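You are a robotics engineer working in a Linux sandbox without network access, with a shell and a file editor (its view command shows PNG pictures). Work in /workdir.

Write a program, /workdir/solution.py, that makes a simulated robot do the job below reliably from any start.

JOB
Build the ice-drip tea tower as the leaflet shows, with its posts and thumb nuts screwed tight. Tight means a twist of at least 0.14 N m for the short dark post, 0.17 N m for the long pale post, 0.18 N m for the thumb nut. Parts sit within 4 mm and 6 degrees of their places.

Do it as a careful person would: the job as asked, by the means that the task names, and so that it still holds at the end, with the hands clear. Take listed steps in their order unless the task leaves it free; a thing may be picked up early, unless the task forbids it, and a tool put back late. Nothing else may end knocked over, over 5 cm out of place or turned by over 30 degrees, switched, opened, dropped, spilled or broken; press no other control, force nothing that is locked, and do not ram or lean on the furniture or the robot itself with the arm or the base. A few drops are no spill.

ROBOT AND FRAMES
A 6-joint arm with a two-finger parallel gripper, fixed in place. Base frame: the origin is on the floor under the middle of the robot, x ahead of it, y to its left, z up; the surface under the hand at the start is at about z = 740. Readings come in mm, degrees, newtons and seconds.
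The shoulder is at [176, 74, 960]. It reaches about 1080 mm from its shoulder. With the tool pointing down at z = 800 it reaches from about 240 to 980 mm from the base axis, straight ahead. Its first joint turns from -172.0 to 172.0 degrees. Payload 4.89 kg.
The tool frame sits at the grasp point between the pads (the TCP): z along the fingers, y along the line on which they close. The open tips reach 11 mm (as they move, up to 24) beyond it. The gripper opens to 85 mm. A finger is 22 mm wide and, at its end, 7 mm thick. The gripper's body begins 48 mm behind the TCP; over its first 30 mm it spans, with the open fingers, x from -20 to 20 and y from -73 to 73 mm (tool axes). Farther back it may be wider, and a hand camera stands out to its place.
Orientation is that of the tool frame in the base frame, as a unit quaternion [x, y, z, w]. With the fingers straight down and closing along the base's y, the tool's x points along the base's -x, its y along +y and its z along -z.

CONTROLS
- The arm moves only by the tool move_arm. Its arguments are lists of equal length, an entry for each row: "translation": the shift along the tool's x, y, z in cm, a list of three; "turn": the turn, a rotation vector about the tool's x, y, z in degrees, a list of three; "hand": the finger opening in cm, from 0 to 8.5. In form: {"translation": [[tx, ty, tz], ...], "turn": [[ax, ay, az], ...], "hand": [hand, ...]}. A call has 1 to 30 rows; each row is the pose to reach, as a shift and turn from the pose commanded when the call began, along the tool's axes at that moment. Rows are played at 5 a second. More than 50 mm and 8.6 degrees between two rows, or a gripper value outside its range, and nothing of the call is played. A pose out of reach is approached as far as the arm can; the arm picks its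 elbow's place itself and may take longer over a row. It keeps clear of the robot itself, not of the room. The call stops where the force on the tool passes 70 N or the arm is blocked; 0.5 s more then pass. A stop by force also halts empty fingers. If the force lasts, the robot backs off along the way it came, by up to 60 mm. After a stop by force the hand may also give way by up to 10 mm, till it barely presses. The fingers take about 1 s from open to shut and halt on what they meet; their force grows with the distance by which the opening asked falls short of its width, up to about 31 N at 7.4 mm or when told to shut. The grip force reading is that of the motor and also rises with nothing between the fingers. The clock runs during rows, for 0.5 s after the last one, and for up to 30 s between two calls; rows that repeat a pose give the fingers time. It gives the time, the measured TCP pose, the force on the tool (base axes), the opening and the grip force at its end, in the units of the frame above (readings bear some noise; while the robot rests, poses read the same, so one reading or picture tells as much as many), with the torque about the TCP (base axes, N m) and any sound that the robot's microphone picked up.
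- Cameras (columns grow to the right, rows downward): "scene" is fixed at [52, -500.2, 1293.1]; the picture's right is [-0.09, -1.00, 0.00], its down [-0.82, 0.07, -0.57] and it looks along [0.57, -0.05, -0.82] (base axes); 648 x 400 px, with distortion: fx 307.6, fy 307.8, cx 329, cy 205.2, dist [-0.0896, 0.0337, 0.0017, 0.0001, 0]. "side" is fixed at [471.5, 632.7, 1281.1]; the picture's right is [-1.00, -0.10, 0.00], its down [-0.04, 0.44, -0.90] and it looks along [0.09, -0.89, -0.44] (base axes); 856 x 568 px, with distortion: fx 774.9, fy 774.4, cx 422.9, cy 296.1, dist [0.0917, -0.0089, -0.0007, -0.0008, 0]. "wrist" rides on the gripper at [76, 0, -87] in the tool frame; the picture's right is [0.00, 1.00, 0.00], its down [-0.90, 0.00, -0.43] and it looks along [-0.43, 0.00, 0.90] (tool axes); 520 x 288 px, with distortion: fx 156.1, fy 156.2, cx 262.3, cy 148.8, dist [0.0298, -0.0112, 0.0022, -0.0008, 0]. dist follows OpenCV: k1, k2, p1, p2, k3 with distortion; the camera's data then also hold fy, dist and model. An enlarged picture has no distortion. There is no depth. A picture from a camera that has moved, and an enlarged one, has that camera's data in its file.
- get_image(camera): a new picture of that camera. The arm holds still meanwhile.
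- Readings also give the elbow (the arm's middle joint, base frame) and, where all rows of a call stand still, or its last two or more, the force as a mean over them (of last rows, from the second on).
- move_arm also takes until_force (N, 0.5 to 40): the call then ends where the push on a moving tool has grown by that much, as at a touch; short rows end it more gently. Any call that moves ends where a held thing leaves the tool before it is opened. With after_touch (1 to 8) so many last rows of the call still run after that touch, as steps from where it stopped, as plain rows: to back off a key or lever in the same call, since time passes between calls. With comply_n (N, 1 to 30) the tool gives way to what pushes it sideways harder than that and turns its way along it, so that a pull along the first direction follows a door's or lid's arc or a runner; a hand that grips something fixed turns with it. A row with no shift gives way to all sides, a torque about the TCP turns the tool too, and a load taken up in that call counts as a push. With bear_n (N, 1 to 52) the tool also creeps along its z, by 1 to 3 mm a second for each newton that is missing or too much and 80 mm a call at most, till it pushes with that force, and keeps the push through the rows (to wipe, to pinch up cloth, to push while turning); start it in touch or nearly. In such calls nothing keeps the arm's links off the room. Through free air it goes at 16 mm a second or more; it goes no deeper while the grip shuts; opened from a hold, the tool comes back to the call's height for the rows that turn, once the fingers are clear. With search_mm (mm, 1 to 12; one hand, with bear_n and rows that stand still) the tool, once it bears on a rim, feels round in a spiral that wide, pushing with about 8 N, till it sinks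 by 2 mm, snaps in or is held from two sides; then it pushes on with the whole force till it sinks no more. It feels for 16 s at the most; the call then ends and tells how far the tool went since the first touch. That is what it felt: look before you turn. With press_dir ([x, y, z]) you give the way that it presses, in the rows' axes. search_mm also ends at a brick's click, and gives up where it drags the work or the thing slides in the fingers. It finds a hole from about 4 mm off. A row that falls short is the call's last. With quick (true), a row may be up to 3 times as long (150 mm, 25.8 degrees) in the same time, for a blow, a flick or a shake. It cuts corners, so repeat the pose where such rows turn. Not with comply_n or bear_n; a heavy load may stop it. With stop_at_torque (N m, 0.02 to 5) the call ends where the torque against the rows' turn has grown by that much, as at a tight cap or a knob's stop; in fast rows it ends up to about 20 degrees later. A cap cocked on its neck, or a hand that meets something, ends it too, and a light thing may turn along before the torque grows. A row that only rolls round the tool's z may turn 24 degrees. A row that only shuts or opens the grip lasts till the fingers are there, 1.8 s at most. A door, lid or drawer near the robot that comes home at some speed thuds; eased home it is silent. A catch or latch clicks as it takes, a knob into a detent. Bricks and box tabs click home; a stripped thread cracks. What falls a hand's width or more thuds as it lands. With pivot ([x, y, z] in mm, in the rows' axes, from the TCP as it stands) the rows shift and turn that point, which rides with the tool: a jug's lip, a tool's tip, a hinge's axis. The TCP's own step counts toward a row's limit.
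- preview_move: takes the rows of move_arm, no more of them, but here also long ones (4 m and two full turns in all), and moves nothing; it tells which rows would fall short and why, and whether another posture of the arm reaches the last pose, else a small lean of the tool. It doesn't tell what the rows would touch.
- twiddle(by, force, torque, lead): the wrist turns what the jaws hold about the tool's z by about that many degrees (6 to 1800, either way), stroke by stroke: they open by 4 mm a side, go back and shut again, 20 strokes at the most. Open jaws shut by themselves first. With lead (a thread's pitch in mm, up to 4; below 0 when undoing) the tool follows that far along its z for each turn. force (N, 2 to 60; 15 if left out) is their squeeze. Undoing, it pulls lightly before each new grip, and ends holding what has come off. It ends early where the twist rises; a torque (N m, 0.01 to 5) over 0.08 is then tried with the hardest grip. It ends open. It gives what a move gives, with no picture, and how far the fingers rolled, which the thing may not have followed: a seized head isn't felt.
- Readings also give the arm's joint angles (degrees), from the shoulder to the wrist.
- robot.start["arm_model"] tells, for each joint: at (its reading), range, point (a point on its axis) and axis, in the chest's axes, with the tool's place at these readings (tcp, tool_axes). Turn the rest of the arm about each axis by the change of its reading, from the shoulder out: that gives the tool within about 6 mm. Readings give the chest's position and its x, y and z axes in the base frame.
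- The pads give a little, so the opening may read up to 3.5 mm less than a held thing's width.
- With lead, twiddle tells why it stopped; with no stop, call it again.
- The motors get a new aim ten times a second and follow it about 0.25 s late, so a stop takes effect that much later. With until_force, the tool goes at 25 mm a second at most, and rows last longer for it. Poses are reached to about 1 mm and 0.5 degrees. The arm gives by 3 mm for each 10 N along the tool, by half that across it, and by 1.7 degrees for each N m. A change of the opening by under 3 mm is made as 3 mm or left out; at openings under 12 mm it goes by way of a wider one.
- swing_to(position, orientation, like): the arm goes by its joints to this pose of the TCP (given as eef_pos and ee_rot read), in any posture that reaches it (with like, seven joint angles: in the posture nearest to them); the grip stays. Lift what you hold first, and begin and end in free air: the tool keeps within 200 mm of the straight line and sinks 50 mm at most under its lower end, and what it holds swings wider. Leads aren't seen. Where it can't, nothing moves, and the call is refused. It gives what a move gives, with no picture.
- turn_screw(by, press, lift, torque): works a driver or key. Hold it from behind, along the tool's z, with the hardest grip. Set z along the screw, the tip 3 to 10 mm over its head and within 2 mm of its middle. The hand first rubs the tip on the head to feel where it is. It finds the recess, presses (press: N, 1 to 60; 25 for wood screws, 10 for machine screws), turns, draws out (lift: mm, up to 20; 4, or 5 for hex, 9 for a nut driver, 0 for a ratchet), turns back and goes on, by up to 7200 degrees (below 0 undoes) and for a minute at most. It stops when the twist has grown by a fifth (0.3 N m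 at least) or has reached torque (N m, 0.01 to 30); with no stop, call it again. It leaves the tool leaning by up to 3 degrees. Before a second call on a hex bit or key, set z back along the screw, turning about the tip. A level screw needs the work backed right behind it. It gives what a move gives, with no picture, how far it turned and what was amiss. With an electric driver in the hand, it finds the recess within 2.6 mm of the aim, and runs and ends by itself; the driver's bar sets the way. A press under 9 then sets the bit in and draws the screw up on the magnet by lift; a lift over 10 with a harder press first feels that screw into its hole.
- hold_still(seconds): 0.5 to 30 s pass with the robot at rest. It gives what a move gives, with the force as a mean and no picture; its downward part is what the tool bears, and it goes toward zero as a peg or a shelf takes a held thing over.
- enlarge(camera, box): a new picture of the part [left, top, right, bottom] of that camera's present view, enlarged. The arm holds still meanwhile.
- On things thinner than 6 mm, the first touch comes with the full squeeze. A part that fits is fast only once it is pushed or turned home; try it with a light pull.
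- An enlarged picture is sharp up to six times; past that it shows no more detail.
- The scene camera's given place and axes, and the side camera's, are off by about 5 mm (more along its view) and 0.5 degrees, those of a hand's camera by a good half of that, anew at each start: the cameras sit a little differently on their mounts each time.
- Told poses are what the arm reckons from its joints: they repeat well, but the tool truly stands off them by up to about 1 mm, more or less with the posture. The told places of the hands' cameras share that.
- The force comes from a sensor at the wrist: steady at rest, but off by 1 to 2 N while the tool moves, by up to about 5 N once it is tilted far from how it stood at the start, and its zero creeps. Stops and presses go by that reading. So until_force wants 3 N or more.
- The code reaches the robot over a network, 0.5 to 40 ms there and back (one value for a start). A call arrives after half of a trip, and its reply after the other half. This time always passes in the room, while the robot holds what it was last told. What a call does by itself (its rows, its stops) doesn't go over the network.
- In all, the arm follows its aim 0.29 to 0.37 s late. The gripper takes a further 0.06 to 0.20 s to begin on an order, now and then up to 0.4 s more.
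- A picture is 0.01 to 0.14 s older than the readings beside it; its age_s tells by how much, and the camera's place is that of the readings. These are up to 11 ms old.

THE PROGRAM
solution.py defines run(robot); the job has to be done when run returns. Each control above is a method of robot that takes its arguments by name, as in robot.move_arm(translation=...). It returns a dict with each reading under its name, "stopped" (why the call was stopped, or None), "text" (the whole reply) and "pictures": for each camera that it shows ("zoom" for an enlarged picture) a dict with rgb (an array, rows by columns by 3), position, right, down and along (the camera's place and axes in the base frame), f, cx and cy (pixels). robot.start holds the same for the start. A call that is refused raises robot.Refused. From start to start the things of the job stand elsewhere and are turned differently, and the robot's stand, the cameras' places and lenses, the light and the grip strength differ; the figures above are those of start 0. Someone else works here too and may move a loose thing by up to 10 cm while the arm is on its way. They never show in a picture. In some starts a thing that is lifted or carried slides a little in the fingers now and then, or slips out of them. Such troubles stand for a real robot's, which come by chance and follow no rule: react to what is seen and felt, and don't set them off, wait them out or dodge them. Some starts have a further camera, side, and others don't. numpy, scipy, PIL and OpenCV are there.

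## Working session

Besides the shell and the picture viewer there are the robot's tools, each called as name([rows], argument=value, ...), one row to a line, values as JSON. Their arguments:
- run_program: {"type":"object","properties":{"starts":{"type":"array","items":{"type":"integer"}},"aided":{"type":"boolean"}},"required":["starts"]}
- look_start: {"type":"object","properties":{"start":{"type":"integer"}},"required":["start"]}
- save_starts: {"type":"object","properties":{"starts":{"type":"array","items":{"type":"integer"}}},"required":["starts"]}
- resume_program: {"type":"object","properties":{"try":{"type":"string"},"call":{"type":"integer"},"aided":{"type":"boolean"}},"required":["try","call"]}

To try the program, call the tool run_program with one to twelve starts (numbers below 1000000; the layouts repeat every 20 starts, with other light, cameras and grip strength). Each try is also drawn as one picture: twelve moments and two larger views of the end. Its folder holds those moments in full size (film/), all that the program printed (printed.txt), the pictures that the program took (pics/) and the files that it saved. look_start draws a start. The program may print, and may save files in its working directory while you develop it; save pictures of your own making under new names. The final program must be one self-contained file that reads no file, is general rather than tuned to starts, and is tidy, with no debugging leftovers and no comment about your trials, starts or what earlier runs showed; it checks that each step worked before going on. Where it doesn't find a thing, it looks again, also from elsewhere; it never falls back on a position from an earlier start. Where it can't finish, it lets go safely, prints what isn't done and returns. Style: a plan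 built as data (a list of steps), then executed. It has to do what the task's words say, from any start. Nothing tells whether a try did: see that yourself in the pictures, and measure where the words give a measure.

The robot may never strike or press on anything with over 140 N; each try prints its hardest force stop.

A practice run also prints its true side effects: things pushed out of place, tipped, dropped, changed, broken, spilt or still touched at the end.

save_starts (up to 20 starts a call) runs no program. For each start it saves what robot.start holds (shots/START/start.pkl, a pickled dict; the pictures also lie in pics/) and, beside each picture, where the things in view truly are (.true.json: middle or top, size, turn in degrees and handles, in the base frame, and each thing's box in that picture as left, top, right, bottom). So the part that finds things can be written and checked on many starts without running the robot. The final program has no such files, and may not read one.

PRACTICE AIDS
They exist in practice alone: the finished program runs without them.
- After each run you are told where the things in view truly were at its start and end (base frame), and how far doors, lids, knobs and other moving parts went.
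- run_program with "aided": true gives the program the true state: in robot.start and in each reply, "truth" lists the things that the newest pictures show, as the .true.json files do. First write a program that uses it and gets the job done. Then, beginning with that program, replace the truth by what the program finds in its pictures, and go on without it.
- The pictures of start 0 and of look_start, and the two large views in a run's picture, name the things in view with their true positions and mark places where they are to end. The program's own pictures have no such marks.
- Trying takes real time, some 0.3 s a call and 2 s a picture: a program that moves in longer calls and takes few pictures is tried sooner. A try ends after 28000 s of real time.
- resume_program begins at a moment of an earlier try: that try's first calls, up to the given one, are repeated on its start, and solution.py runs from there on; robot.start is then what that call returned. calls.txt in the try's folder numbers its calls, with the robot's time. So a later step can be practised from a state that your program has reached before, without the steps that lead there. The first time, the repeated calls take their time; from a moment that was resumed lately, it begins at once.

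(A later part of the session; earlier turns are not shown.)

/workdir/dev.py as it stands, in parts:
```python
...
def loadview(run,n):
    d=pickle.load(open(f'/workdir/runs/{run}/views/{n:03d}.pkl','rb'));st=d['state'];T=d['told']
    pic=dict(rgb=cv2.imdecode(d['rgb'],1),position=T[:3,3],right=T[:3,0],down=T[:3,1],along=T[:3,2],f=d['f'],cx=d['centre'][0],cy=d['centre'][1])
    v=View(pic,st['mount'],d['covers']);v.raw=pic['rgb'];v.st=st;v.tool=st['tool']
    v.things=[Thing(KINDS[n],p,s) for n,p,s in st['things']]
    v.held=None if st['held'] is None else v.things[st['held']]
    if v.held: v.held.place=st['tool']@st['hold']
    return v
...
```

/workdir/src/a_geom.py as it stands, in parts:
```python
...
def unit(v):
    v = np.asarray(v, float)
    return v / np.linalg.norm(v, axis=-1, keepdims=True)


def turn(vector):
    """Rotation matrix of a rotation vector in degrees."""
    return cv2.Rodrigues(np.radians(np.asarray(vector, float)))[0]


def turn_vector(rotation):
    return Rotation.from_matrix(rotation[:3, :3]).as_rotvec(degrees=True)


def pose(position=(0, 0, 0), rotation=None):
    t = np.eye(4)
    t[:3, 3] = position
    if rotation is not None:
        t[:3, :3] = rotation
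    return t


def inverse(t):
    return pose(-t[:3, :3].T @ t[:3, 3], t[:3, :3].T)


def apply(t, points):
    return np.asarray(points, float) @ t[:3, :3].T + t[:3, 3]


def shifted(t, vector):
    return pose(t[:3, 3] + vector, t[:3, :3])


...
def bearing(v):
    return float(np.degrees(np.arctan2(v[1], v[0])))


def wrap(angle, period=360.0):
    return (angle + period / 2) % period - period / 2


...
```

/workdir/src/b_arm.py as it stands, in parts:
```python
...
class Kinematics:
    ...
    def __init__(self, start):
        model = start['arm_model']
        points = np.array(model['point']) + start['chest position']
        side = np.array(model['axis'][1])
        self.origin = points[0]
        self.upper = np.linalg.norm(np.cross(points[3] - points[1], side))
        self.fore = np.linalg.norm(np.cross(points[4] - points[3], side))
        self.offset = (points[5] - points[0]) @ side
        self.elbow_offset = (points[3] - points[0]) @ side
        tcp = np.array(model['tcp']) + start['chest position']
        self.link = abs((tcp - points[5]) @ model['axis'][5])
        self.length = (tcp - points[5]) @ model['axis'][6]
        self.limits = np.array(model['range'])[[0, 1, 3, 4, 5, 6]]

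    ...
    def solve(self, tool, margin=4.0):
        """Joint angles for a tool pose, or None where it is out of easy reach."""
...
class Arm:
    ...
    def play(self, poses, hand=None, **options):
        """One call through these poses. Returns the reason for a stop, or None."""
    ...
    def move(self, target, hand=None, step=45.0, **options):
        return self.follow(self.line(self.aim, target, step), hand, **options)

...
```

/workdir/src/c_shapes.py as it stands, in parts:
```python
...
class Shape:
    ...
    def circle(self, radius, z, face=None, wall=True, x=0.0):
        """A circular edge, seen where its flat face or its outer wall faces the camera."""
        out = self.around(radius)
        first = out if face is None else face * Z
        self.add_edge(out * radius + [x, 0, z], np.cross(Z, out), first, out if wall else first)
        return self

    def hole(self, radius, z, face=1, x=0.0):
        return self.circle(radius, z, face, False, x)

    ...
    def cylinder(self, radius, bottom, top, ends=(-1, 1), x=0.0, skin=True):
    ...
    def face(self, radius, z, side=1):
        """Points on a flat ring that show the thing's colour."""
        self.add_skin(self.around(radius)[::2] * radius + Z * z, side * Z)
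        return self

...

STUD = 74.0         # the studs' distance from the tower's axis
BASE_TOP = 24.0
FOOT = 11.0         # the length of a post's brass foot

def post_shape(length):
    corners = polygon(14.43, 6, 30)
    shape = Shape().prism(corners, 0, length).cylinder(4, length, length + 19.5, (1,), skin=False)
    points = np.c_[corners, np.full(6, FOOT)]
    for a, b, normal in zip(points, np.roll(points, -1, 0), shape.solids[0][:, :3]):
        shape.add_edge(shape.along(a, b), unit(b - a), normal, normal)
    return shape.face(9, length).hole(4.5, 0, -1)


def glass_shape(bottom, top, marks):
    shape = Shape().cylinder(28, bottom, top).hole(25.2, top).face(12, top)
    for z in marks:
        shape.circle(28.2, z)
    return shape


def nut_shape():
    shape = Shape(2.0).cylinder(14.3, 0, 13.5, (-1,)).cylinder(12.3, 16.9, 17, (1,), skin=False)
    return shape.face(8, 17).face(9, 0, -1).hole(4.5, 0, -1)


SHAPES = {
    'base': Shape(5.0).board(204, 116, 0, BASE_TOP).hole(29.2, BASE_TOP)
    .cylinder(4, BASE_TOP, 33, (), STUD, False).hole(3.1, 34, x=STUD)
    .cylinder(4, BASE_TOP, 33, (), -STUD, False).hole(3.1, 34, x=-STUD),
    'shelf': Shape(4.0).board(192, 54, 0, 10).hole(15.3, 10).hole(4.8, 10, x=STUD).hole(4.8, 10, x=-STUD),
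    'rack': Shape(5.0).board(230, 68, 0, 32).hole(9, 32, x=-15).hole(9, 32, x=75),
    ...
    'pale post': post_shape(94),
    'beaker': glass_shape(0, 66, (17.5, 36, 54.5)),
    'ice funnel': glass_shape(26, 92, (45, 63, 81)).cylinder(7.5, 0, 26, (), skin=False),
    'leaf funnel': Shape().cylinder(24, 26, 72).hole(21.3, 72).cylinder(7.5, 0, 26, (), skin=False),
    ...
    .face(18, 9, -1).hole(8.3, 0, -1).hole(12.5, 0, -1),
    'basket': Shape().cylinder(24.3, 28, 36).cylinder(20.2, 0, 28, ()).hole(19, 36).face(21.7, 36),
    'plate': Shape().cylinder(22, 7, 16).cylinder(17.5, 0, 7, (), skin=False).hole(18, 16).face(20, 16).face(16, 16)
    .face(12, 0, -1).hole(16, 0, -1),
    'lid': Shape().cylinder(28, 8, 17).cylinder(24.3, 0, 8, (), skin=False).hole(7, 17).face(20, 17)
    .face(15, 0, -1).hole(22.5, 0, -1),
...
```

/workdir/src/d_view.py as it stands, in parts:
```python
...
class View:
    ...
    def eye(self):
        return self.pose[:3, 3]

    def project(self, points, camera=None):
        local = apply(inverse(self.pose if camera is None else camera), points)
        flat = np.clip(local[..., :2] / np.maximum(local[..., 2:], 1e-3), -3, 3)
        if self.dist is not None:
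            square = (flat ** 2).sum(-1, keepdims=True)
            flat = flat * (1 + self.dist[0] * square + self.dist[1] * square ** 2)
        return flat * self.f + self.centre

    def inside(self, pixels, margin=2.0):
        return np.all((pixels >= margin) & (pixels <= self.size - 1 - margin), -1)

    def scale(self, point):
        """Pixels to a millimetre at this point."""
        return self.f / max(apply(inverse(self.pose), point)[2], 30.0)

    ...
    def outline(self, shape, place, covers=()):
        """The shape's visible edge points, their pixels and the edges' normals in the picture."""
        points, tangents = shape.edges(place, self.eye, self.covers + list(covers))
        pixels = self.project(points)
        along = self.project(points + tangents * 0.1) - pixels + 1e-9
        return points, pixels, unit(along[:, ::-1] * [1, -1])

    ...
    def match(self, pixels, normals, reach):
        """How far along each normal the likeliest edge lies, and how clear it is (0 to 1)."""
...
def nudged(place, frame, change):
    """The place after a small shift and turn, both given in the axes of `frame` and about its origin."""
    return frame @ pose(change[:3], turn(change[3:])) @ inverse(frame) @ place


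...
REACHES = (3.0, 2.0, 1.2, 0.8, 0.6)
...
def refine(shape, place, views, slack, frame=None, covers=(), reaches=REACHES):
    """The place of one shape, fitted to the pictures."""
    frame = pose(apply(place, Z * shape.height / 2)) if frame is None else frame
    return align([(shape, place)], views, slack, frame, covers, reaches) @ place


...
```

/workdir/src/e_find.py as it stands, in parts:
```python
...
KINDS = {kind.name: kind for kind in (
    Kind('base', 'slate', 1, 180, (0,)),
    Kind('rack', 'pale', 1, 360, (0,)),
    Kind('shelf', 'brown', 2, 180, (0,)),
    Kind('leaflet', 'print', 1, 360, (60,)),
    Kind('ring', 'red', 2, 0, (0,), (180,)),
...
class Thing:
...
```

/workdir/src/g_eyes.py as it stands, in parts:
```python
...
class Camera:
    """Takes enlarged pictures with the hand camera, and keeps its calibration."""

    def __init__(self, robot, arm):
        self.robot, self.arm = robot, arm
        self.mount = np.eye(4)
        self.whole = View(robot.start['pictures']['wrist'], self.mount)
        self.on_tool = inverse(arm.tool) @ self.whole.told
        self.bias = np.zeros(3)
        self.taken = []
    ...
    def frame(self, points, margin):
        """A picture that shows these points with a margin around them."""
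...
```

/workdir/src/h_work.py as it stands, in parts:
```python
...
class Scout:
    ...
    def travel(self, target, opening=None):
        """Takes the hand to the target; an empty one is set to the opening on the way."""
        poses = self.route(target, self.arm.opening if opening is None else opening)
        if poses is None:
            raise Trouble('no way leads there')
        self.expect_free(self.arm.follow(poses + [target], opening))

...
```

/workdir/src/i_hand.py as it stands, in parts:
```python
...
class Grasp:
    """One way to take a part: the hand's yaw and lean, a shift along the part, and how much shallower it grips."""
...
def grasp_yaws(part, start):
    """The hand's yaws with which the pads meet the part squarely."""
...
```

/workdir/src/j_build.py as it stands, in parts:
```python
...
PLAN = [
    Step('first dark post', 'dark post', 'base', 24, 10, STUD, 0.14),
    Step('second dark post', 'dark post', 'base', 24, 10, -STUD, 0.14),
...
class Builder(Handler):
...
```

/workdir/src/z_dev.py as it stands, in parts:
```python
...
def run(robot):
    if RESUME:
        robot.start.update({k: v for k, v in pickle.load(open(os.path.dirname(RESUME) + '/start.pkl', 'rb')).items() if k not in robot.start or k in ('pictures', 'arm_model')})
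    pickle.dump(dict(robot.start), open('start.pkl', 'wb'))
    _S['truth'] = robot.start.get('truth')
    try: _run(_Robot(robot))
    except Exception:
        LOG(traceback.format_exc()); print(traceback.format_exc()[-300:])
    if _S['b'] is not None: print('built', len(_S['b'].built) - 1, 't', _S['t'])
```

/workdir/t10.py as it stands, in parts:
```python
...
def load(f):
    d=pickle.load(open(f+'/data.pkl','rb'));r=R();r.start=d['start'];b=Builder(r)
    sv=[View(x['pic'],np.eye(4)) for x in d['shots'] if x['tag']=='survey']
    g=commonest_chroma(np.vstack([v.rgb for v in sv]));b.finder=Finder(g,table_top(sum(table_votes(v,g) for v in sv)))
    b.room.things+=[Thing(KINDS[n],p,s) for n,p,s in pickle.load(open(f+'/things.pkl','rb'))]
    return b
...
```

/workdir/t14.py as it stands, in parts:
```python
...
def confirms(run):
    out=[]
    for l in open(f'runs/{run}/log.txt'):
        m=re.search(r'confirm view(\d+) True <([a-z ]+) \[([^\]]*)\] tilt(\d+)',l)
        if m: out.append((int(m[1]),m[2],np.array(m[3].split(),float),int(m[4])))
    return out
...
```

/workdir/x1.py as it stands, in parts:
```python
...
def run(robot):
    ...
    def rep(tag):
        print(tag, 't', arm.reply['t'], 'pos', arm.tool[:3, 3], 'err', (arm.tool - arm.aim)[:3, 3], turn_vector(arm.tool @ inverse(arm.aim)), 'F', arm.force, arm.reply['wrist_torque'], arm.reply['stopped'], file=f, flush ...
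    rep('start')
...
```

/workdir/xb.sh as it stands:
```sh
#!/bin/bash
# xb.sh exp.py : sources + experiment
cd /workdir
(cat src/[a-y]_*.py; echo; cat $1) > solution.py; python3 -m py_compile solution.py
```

View /workdir/v/a.png

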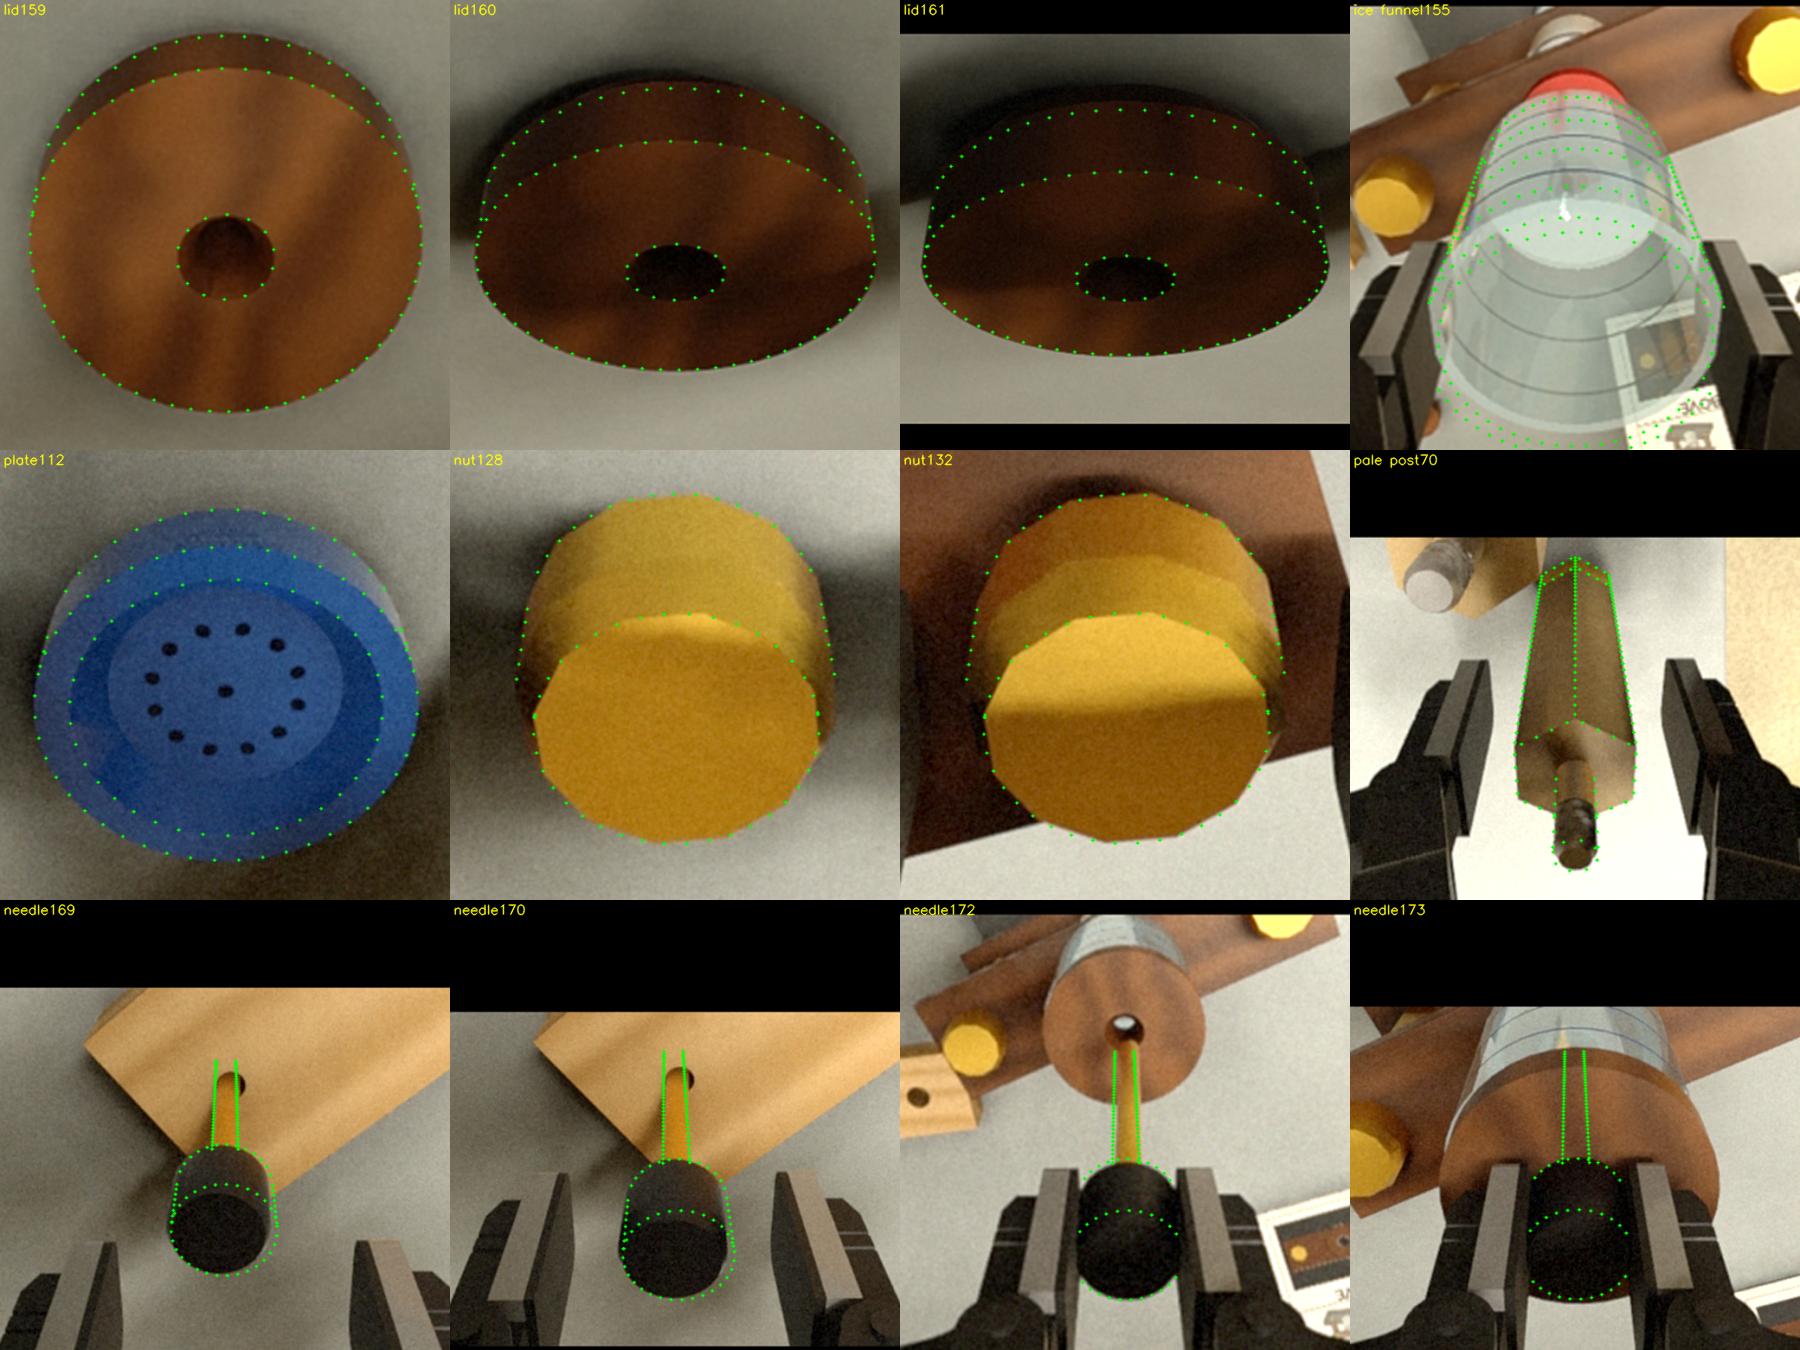

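```bash
cd /workdir && python3 - <<'EOF'
import json,glob
d=json.load(open(sorted(glob.glob('shots/0/pics/*scene*.true.json')+glob.glob('shots/0/*scene*.true.json'))[0]))
for t in (d if isinstance(d,list) else d['things']): print(t['name'],{k:v for k,v in t.items() if k not in('name','box','centre','handles')})
EOF
cat > t16.py <<'EOF'
from t14 import *
# per-edge (dR,dz) bundle adjustment for one kind
name=sys.argv[1];shape=SHAPES[name]
groups=[]
for run in [r for r in os.listdir('runs') if r.startswith(tuple(sys.argv[2].split(',')))]:
    cs=[c for c in confirms(run) if c[1]==name]
    L=open(f'runs/{run}/log.txt').read()
    i=0
    while i<len(cs):
        j=i
        while j+1<len(cs) and cs[j+1][0]==cs[j][0]+1: j+=1
        vs=[loadview(run,c[0]) for c in cs[i:j+1]]
        t=min([t for t in vs[-1].things if t.name==name],key=lambda t:np.linalg.norm(t.middle-cs[j][2]))
        groups.append([vs,t.place,[3,3,0.4,0.01,0.01,3*(t.kind.symmetry>0 or t.lying)+0.01],[]]);i=j+1
    for m in re.finditer(r'member \(view(\d+),view(\d+)\) '+name,L):
        vs=[loadview(run,int(m[k])) for k in (1,2)];v=vs[0]
        t=v.things[list(v.st['built'].values())[-1]]
        cov=[s for i in v.st['built'].values() if v.things[i] is not t for s in v.things[i].solids]
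        groups.append([vs,t.place,[3,3,0.7,0.3,0.3,3*(t.kind.symmetry>0)+0.01],cov])
    if name=='base':
        for m in list(re.finditer(r'tower \(view(\d+),view(\d+)\)',L))[:2]:
            vs=[loadview(run,int(m[k])) for k in (1,2)];v=vs[0];t=v.things[v.st['built']['base']]
            cov=[s for i in v.st['built'].values() if v.things[i] is not t for s in v.things[i].solids]
            groups.append([vs,refine(shape,t.place,vs,[3,3,0,0,0,4],reaches=(9,7,5,4)+REACHES),[3,3,0.3,0.01,0.01,3],cov])
def classes(local):
    keys=[];dirs=[]
    for p in local:
        x0=0
        if name in('base','shelf'):
            L,W=(102,58) if name=='base' else (96,27)
            if abs(abs(p[0])-L)<.05: keys.append([('L',),('z',round(p[2]) if min(abs(p[2]),abs(p[2]-shape.height),abs(p[2]-24))<.05 else -1)]);dirs.append([X*np.sign(p[0]),Z]);continue
            if abs(abs(p[1])-W)<.05: keys.append([('W',),('z',round(p[2]) if min(abs(p[2]),abs(p[2]-shape.height),abs(p[2]-24))<.05 else -1)]);dirs.append([Y*np.sign(p[1]),Z]);continue
            if abs(p[0])>50:
                q=p-X*STUD*np.sign(p[0]);keys.append([('hR',round(np.hypot(*q[:2]),1)),('hx',)]);dirs.append([unit(q*[1,1,0]),X*np.sign(p[0])]);continue
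        r=np.hypot(*p[:2]);zs=np.unique(shape.samples[:,0,2].round(3))
        hexa='post' in name and r>12
        lev=[z for z in zs if abs(z-p[2])<1e-2 and (np.abs(shape.samples[:,0,2]-z)<1e-2).sum()>7]
        keys.append([('R',14.4 if hexa else round(r,1),(lev[0] if lev else 'side') if not hexa else 0),('z',14.4 if hexa else round(r,1),lev[0] if lev else 'side')]);dirs.append([unit(p*[1,1,0]+1e-9),Z])
    return keys,np.array(dirs)
for g in groups: g[1]=refine(shape,g[1],g[0],g[2],covers=g[3])
P={};est={}
for it,reach in enumerate((1.6,1.2,0.8,0.6,0.6)):
    rows=[]
    for gi,(vs,place,slack,cov) in enumerate(groups):
        for v in vs:
            pts,px,nr=v.outline(shape,place,cov);k=v.inside(px,3);pts,nr=pts[k],nr[k]
            if len(pts)<5: continue
            keys,dirs=classes(apply(inverse(place),pts));dirs=dirs@place[:3,:3].T
            pts=pts+sum(dirs[:,j]*np.array([est.get(kk[j],0) for kk in keys])[:,None] for j in (0,1))
            px=v.project(pts);s=v.scale(pts.mean(0));off,cl=v.match(px,nr,max(1.5,reach*s))
            d=lambda q:((v.project(q)-px)*nr).sum(1)/0.05
            fr=pose(apply(place,Z*shape.height/2))
            Jp=np.column_stack([d(apply(nudged(np.eye(4),fr,0.05*e),pts)) for e in np.eye(6)])
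            Jd=np.column_stack([d(pts+0.05*dirs[:,j]) for j in (0,1)])
            for kk in keys:
                for x in kk: P.setdefault(x,len(P))
            rows.append((gi,keys,Jp/s,Jd/s,off/s,cl))
    n=len(P)+6*len(groups);A=[];b=[];w=[];ks=[]
    for gi,keys,Jp,Jd,off,cl in rows:
        M=np.zeros((len(off),n));M[:,len(P)+6*gi:len(P)+6*gi+6]=Jp
        for j in (0,1): M[np.arange(len(off)),[P[kk[j]] for kk in keys]]+=Jd[:,j]
        A.append(M);b.append(off);w.append(cl);ks+=[kk[0] for kk in keys]
    A=np.vstack(A);b=np.concatenate(b);w0=np.concatenate(w)/0.7**2/4
    st=np.r_[[1/1.5**2]*len(P),np.concatenate([1/np.array(g[2])**2 for g in groups])];pull=np.r_[[est.get(k,0) for k in P],np.zeros(n-len(P))]
    x=np.zeros(n)
    for _ in range(4):
        w=w0/(1+((A@x-b)/(0.5*reach))**2)**2
        H=A.T@(w[:,None]*A)+np.diag(st);x=np.linalg.solve(H,A.T@(w*b)-st*pull)
    for k,i in P.items(): est[k]=est.get(k,0)+x[i]
    for gi,g in enumerate(groups): g[1]=nudged(g[1],pose(apply(g[1],Z*shape.height/2)),x[len(P)+6*gi:][:6])
sd=np.sqrt(np.diag(np.linalg.inv(H)))
print(name,len(groups),'groups:',' '.join(f"{'/'.join(map(str,k))}:{est[k]:+.2f}({sd[P[k]]:.2f}"+(f",w{np.mean([ww for ww,kk in zip(w*.49*4,ks) if kk==k]):.2f})" if k in ks else ')') for k in sorted(P,key=str) if sd[P[k]]<1.2))
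EOF
for n in base shelf "dark post" "pale post" beaker "ice funnel" "leaf funnel" ring basket plate lid nut needle; do echo "$n"; done | xargs -P2 -I{} python3 t16.py {} 011
```

```text
tower base {'size': [204.0, 116.0, 34.0], 'yaw': 63.0, 'tilt': 0, 'foot_top_z': [740.0, 774.0]}
glass beaker {'size': [56.0, 56.0, 66.0], 'yaw': -45.0, 'tilt': 0, 'foot_top_z': [740.0, 806.0]}
tower shelf {'size': [192.0, 54.0, 10.0], 'yaw': -148.0, 'tilt': 0, 'foot_top_z': [752.0, 762.0]}
seat ring {'size': [42.0, 42.0, 18.0], 'yaw': -31.0, 'tilt': 0, 'foot_top_z': [740.0, 758.0]}
tower shelf {'size': [192.0, 54.0, 10.0], 'yaw': -148.0, 'tilt': 0, 'foot_top_z': [752.0, 762.0]}
seat ring {'size': [42.0, 42.0, 18.0], 'yaw': -154.0, 'tilt': 0, 'foot_top_z': [740.0, 758.0]}
leaf funnel {'size': [48.0, 48.0, 72.0], 'yaw': -16.0, 'tilt': 0, 'foot_top_z': [740.0, 812.0]}
leaf basket {'size': [49.0, 49.0, 36.0], 'yaw': -21.0, 'tilt': 0, 'foot_top_z': [740.0, 776.0]}
drip plate {'size': [44.0, 44.0, 16.0], 'yaw': 129.0, 'tilt': 0, 'foot_top_z': [740.0, 756.0]}
ice funnel {'size': [56.0, 56.0, 92.0], 'yaw': -69.0, 'tilt': 0, 'foot_top_z': [740.0, 832.0]}
funnel lid {'size': [56.0, 56.0, 17.0], 'yaw': -14.0, 'tilt': 0, 'foot_top_z': [740.0, 757.0]}
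valve needle {'size': [20.0, 20.0, 102.0], 'yaw': -135.0, 'tilt': 2, 'foot_top_z': [745.0, 847.0]}
short dark post {'size': [25.0, 29.0, 98.0], 'yaw': -13.0, 'tilt': 90, 'foot_top_z': [740.0, 765.0]}
long pale post {'size': [25.0, 29.0, 114.0], 'yaw': -108.0, 'tilt': 0, 'foot_top_z': [740.0, 854.0]}
thumb nut {'size': [29.0, 29.0, 17.0], 'yaw': 138.0, 'tilt': 0, 'foot_top_z': [740.0, 757.0]}
short dark post {'size': [25.0, 29.0, 98.0], 'yaw': -177.0, 'tilt': 90, 'foot_top_z': [740.0, 765.0]}
base 8 groups: L:+0.04(0.11,w0.63) R/29.2/24.0:+0.26(0.09,w0.58) W:+0.03(0.08,w0.61) hR/3.1:+0.05(0.23,w0.54) hR/4.0:-0.78(0.36,w0.38) hx:+0.93(0.29) z/24:-0.14(0.30) z/29.2/24.0:-0.45(0.43)
shelf 15 groups: L:-0.16(0.10,w0.55) R/15.3/10.0:-0.13(0.07,w0.56) W:-0.08(0.05,w0.49) hR/4.8:-0.02(0.09,w0.44) hx:+0.83(0.14) z/0:-0.40(1.00) z/10:+0.16(0.20) z/15.3/10.0:+0.05(0.23)
pale post 16 groups: R/14.4/0:+0.01(0.04,w0.61) R/4.0/side:-0.09(0.08,w0.53) R/4.0/113.5:-0.01(0.11,w0.42) z/14.4/0.0:-0.09(0.70) z/14.4/11.0:+0.70(0.57) z/14.4/94.0:+0.10(0.27) z/4.0/113.5:-1.08(0.32)
dark post 25 groups: R/14.4/0:-0.03(0.03,w0.65) R/4.0/side:-0.10(0.06,w0.51) R/4.0/97.5:-0.13(0.11,w0.31) z/14.4/0.0:+0.02(0.30) z/14.4/11.0:+1.16(0.29) z/14.4/78.0:+0.14(0.24) z/4.0/97.5:-0.64(0.28) z/4.5/0.0:-0.10(0.76)
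beaker 8 groups: R/25.2/66.0:+0.67(0.08,w0.54) R/28.0/side:-0.05(0.08,w0.45) R/28.0/0.0:-0.49(0.32,w0.65) R/28.0/66.0:-0.04(0.06,w0.61) R/28.2/17.5:-0.60(0.26,w0.54) R/28.2/36.0:-0.55(0.27,w0.50) R/28.2/54.5:-0.36(0.26,w0.48) z/25.2/66.0:-0.08(0.27) z/28.0/66.0:-0.05(0.25) z/28.2/17.5:+0.49(1.12) z/28.2/36.0:+0.31(0.98) z/28.2/54.5:+0.27(0.78)
ice funnel 4 groups: R/25.2/92.0:+0.13(0.09,w0.58) R/28.0/side:-0.27(0.10,w0.57) R/28.0/26.0:-0.42(0.33,w0.40) R/28.0/92.0:-0.04(0.09,w0.61) R/28.2/45.0:-0.40(0.32,w0.57) R/28.2/63.0:-0.33(0.31,w0.56) R/28.2/81.0:-0.30(0.29,w0.57) z/25.2/92.0:+0.06(0.33) z/28.0/92.0:+0.11(0.32) z/28.2/45.0:+0.05(0.96) z/28.2/63.0:+0.12(0.81) z/28.2/81.0:+0.12(0.67)
leaf funnel 8 groups: R/21.3/72.0:+0.02(0.06,w0.72) R/24.0/side:-0.08(0.08,w0.60) R/24.0/26.0:-0.21(0.23,w0.80) R/24.0/72.0:+0.05(0.06,w0.74) z/21.3/72.0:-0.05(0.27) z/24.0/26.0:+0.97(1.05) z/24.0/72.0:-0.05(0.27)
ring 14 groups: R/10.5/18.0:-0.14(0.07,w0.68) R/21.0/side:-0.05(0.12,w0.72) R/21.0/18.0:+0.02(0.05,w0.79) R/21.0/9.0:-0.04(0.21,w0.81) z/10.5/18.0:+0.02(0.29) z/21.0/18.0:+0.05(0.25) z/21.0/9.0:+0.01(0.61)
basket 9 groups: R/19.0/36.0:-0.14(0.07,w0.70) R/20.2/side:-0.37(0.38,w0.37) R/24.3/side:+0.22(0.18,w0.72) R/24.3/28.0:+0.19(0.27,w0.48) R/24.3/36.0:+0.23(0.06,w0.72) z/19.0/36.0:-0.52(0.31) z/24.3/28.0:-0.26(0.78) z/24.3/36.0:-0.02(0.29)
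plate 8 groups: R/18.0/16.0:-0.15(0.08,w0.56) R/22.0/side:-0.11(0.17,w0.62) R/22.0/16.0:-0.02(0.08,w0.58) R/22.0/7.0:-0.05(0.31,w0.59) z/18.0/16.0:+0.12(0.36) z/22.0/16.0:+0.19(0.35) z/22.0/7.0:-0.02(0.91)
lid 5 groups: R/28.0/side:-0.12(0.20,w0.66) R/28.0/17.0:-0.08(0.08,w0.68) R/28.0/8.0:-0.13(0.22,w0.72) R/7.0/17.0:-0.16(0.14,w0.67) z/28.0/17.0:+0.22(0.32) z/28.0/8.0:-0.80(0.55) z/7.0/17.0:+0.24(0.40)
needle 4 groups: R/10.0/side:-0.26(0.19,w0.31) R/10.0/101.5:+0.01(0.15,w0.32) R/10.0/84.0:-0.40(0.50,w0.50) R/3.0/side:-0.10(0.15,w0.27) z/10.0/101.5:+0.16(0.67) z/10.0/84.0:-0.04(1.15)
nut 12 groups: R/12.3/side:-0.08(0.15,w0.72) R/12.3/17.0:-0.09(0.06,w0.68) R/14.3/side:-0.04(0.11,w0.58) R/14.3/0.0:-0.21(0.27,w0.63) z/12.3/17.0:+0.28(0.32) z/14.3/0.0:+0.22(0.77)
```

```bash
cd /workdir && python3 - <<'EOF'
def sub(fn, a, b):
    s = open(fn).read(); assert a in s, (fn, a); open(fn, 'w').write(s.replace(a, b))
f='src/c_shapes.py'
sub(f,'STUD = 74.0','STUD = 75.0'); sub(f,'FOOT = 11.0','FOOT = 12.0'); sub(f,'hole(29.2,','hole(29.5,'); sub(f,'hole(15.3,','hole(15.2,')
sub(f,"cylinder(4, length, length + 19.5, (1,), skin=False)","cylinder(3.9, length, length + 19, (), skin=False)")
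sub(f,"return shape.face(9, length).hole(4.5, 0, -1)","return shape.hole(3.1, length + 20).face(9, length).hole(4.5, 0, -1)")
sub(f,"cylinder(4, BASE_TOP","cylinder(3.9, BASE_TOP")
sub(f,"def glass_shape(bottom, top, marks):","def glass_shape(bottom, top, bore, marks):"); sub(f,"hole(25.2, top)","hole(bore, top)"); sub(f,"shape.circle(28.2, z)","shape.circle(27.9, z)")
sub(f,"glass_shape(0, 66, (17.5, 36, 54.5))","glass_shape(0, 66, 25.8, (18, 36, 54))"); sub(f,"glass_shape(26, 92, (45","glass_shape(26, 92, 25.3, (45")
sub(f,"cylinder(24.3, 28, 36).cylinder(20.2, 0, 28, ()).hole(19, 36)","cylinder(24.5, 28, 36).cylinder(20, 0, 28, ()).hole(18.9, 36)")
sub(f,"cylinder(28, 8, 17).cylinder(24.3, 0, 8, ()","cylinder(28, 7, 17).cylinder(24.3, 0, 7, ()")
sub(f,"cylinder(14.3, 0, 13.5, (-1,)).cylinder(12.3,","cylinder(14.2, 0, 13.5, (-1,)).cylinder(12.2,")
EOF
cat > x2.py <<'EOF'
import pickle
np.set_printoptions(precision=2, suppress=True, linewidth=200)
def run(robot):
    R='/workdir/runs/011_start26/'
    robot.start.update({k: v for k, v in pickle.load(open(R+'start.pkl', 'rb')).items() if k not in robot.start or k in ('pictures', 'arm_model')})
    b = Builder(robot); arm = b.arm
    st = pickle.load(open(R+'state_77.pkl', 'rb'))
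    b.room.things += [Thing(KINDS[n], p, s) for n, p, s in st['things']]
    b.built = {k: b.room.things[i] for k, i in st['built'].items()}
    b.camera.mount[:] = st['mount']; b.camera.bias = st['bias']; b.camera.on_tool = st['on_tool']
    post, base = b.built['first dark post'], b.built['base']
    post.place = pose(apply(base.place, [75, 0, 24]), turn(Z * bearing(post.place[:3, 0])))
    f = open('log.txt', 'w')
    yaw = min(grasp_yaws(post, 0), key=lambda y: abs(wrap(y - bearing(base.place[:3, 0]))))
    g = Grasp(post, yaw, 0)
    b.travel(shifted(g.tool, Z * 70), 45); arm.move(g.tool, step=10)
    def look():
        v = b.camera.frame(apply(base.place, base.shape.corners), 5)
        base.place = refine(base.shape, base.place, [v], [2, 2, 0, 0, 0, 3], covers=post.solids, reaches=(6, 4) + REACHES)
        return bearing(base.place[:3, 0])
    y0 = look()
    arm.play([arm.aim], 16); t0 = arm.aim.copy()
    def rep(tag, pic=False):
        r = arm.reply
        print(tag, 'roll', turn_vector(inverse(t0) @ arm.tool)[2].round(1), 'Tz', r['wrist_torque'][2], 'F', arm.force, 'op', arm.opening, r.get('sound', ''), 'base %.2f' % (look() - y0) if pic else '', file=f, flush=True)
    rep('shut', True)
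    for a in list(range(1, 13)) + list(range(11, -14, -1)):
        arm.play([t0 @ pose(rotation=turn(Z * a))] * 2); rep(a, a % 3 == 0)
EOF
./xb.sh x2.py
```

```text
(no output)
```

resume_program(try="011_start26", call=77)

```text
start 26: the program ran to its end; ended at 245 s after 54 calls; force stops 0; side effects: it low0 is still touched; picture: runs/012_start26/film.png
truly, at the start (base frame, mm): tower base middle [596.0, -472.0, 757.0], turned -58.0 degrees; glass beaker middle [169.0, -798.0, 773.0], turned 21.0 degrees; tower shelf middle [712.0, -302.0, 757.0], turned -137.0 degrees; seat ring middle [437.0, -554.0, 749.0], turned 167.0 degrees; tower shelf middle [774.0, -368.0, 757.0], turned -137.0 degrees; seat ring middle [517.0, -595.0, 749.0], turned -131.0 degrees; leaf funnel middle [315.0, -606.0, 776.0], turned 112.0 degrees; leaf basket middle [93.0, -633.0, 758.0], turned -172.0 degrees; drip plate middle [228.0, -577.0, 748.0], turned -104.0 degrees; ice funnel middle [419.0, -899.0, 786.0], turned -82.0 degrees; funnel lid middle [581.0, -750.0, 748.0], turned 53.0 degrees; valve needle middle [308.0, -790.0, 796.0], turned -138.0 degrees; short dark post middle [495.0, -260.0, 752.0], turned -42.0 degrees; long pale post middle [550.0, -218.0, 797.0], turned -138.0 degrees; thumb nut middle [592.0, -160.0, 748.0], turned -34.0 degrees; short dark post middle [374.0, -374.0, 752.0], turned 60.0 degrees
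truly, at the end (base frame, mm): tower base middle [590.0, -473.0, 757.0], turned -66.0 degrees; glass beaker middle [169.0, -798.0, 773.0], turned 21.0 degrees; tower shelf middle [712.0, -302.0, 757.0], turned -137.0 degrees; seat ring middle [437.0, -554.0, 749.0], turned 167.0 degrees; tower shelf middle [774.0, -368.0, 757.0], turned -137.0 degrees; seat ring middle [517.0, -595.0, 749.0], turned -131.0 degrees; leaf funnel middle [315.0, -606.0, 776.0], turned 112.0 degrees; leaf basket middle [93.0, -633.0, 758.0], turned -172.0 degrees; drip plate middle [228.0, -577.0, 748.0], turned -104.0 degrees; ice funnel middle [419.0, -899.0, 786.0], turned -82.0 degrees; funnel lid middle [581.0, -750.0, 748.0], turned 53.0 degrees; valve needle middle [308.0, -790.0, 796.0], turned -138.0 degrees; short dark post middle [560.0, -405.0, 814.0], turned 94.0 degrees; long pale post middle [550.0, -218.0, 797.0], turned -138.0 degrees; thumb nut middle [592.0, -160.0, 748.0], turned -34.0 degrees; short dark post middle [374.0, -374.0, 752.0], turned 60.0 degrees
```

```bash
cd /workdir && cat runs/012_start26/log.txt; grep -h twiddle runs/011_start26/log.txt | head -2 | cut -c1-700
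```

```text
shut roll 0.2 Tz 0.03 F [-0.31  0.1   0.44] op 26.8  base -0.03
1 roll 0.8 Tz 0.23 F [-0.1  0.5  0.5] op 26.8  
2 roll 1.7 Tz 0.26 F [0.1 0.2 0.2] op 26.8  
3 roll 2.8 Tz 0.28 F [0.1 0.2 0.1] op 26.8  base -0.01
4 roll 3.8 Tz 0.26 F [0.2 0.2 0.1] op 26.8  
5 roll 4.7 Tz 0.26 F [0.1 0.  0. ] op 26.8  
6 roll 5.6 Tz 0.27 F [0.  0.1 0.1] op 26.8  base -0.06
7 roll 6.9 Tz 0.26 F [0.2 0.1 0.3] op 26.8  
8 roll 7.5 Tz 0.28 F [0.1 0.1 0.6] op 26.8  
9 roll 8.4 Tz 0.36 F [-0.2  0.1  0.2] op 26.8  base -0.04
10 roll 8.5 Tz 0.89 F [-0.7 -0.4  0.4] op 26.8  
11 roll 11.6 Tz 0.72 F [ 3.3 -0.4 -2.8] op 26.8  
12 roll 12.5 Tz 0.7 F [ 4.3 -0.3 -3.1] op 27.1  base -2.40
11 roll 12.5 Tz 0.38 F [ 4.1 -0.3 -2.7] op 27.1  
10 roll 10.3 Tz 0.04 F [ 0.8  0.6 -5.6] op 26.8  
9 roll 9.3 Tz 0.03 F [-0.1  0.5 -3.7] op 26.4  base -2.01
8 roll 8.1 Tz 0.04 F [-0.1  0.4 -5.6] op 26.4  
7 roll 7.3 Tz 0.05 F [-0.7  0.7 -4. ] op 25.9  
6 roll 5.8 Tz 0.15 F [-0.2  0.8 -3.8] op 25.6  base -2.05
5 roll 5.1 Tz 0.15 F [-0.2  0.5 -3.3] op 25.6  
4 roll 4.1 Tz 0.11 F [-0.3  0.4 -3.2] op 25.6  
3 roll 3.4 Tz -0.01 F [-0.4  0.3 -3.3] op 25.2  base -2.05
2 roll 2.6 Tz -0.14 F [-0.3  0.4 -3.3] op 25.2  
1 roll 1.8 Tz -0.25 F [-0.6  0.6 -3.9] op 24.8  
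0 roll 0.7 Tz -0.24 F [-0.6  0.8 -3.3] op 24.8  base -2.02
-1 roll -0.1 Tz -0.25 F [-0.2  0.8 -3.4] op 24.8  
-2 roll -1.3 Tz -0.22 F [-0.3  0.6 -2.9] op 24.8  
-3 roll -2.3 Tz -0.24 F [-0.2  0.4 -3.2] op 24.8  base -1.98
-4 roll -3.2 Tz -0.23 F [-0.4  0.3 -3.1] op 24.8  
-5 roll -4.2 Tz -0.21 F [-0.2  0.1 -3.4] op 24.8  
-6 roll -5.4 Tz -0.2 F [-0.5  0.6 -3.7] op 24.8  base -1.93
-7 roll -6.3 Tz -0.21 F [-0.3  0.4 -3.4] op 24.8  
-8 roll -6.3 Tz -0.22 F [-2.3 -1.5 -3.5] op 24.8  
-9 roll -6.3 Tz -0.23 F [-2.2 -1.3 -3.7] op 24.8  base -2.06
-10 roll -6.5 Tz -0.21 F [-0.9 -0.9 -5. ] op 24.8  
-11 roll -6.7 Tz -0.19 F [-2.  -1.4 -3.8] op 24.8  
-12 roll -6.7 Tz -0.22 F [-3.6 -1.1 -1.8] op 24.8  base -2.98
-13 roll -6.7 Tz -0.21 F [-2.5 -2.2 -3. ] op 24.8  
[ 158.5 c70 p29]     . twiddle {'by': 1800, 'force': 20, 'torque': 0.18900000000000003, 'lead': 1.25} t: 158.5 | eef_pos: [556.6, -407.8, 836.9] | mean force: [0.03, 0.11, -0.03] | wrist_torque: [-0.02, -0.01, 0.02] | opening: 40.8 | fingers rolled: 880.0 | strokes: 6
[ 193.0 c71 p29]     . twiddle {'by': 1800, 'force': 20, 'torque': 0.18900000000000003, 'lead': 1.25} t: 193.0 | eef_pos: [557.1, -407.2, 837.4] | mean force: [0.18, -0.03, 0.14] | wrist_torque: [0.01, 0.01, 0.0] | opening: 37.6 | fingers rolled: 205.0 | strokes: 4 | stopped: the twist at the wrist rose to the torque asked for
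```

```bash
cd /workdir && ls && wc -l src/* && cat build.sh xb.sh lg.sh
```

```text
__pycache__
all5.sh
build.sh
dev.py
dev_extra.py
exp_collect.py
lg.sh
meas.py
mont.py
pics
runs
sh.py
shots
solution.py
src
start0
t1.py
t10.py
t11.py
t12.py
t13.py
t14.py
t15.py
t16.py
t2.py
t3.py
t4.py
t5.py
t6.py
t7.py
t8.py
t9.py
tt.py
v
x1.py
x2.py
xb.sh
   75 src/a_geom.py
  131 src/b_arm.py
  194 src/c_shapes.py
  209 src/d_view.py
  295 src/e_find.py
  107 src/f_room.py
   49 src/g_eyes.py
  122 src/h_work.py
  304 src/i_hand.py
  135 src/j_build.py
   96 src/z_dev.py
 1717 total
#!/bin/bash
# build.sh [final] | build.sh [STOP label] [RESUME file]
cd /workdir
if [ "$1" = final ]; then cat src/[a-y]_*.py > solution.py
else (cat src/[a-y]_*.py; echo; echo "STOP = '$1'; RESUME = '$2'"; sed -e "/^exec(open('.workdir.dev_extra/{r dev_extra.py" -e 'd}' src/z_dev.py) > solution.py; fi
python3 -m py_compile solution.py && wc -l solution.py
#!/bin/bash
# xb.sh exp.py : sources + experiment
cd /workdir
(cat src/[a-y]_*.py; echo; cat $1) > solution.py; python3 -m py_compile solution.py
#!/bin/bash
# lg.sh RUN : condensed insertion log
awk '/> put/{p=0;print} /> insert/{p=1} p' runs/$1/log.txt | grep -vE '> insert|> screw|< put' | sed -E -e 's/^\[ *([0-9]+)\.[0-9] (c[0-9]+) p[0-9]+\] +/\1 \2 /' -e "s/\{'by.*eef_pos://" -e 's/mean force.*opening: [0-9.]+ \| //' -e "s/\{'until_force': 4\} stopped in row [0-9]+://" -e 's/  +/ /g' -e 's/the twist at the wrist rose to the torque asked for/TIGHT/' | cut -c1-190
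```

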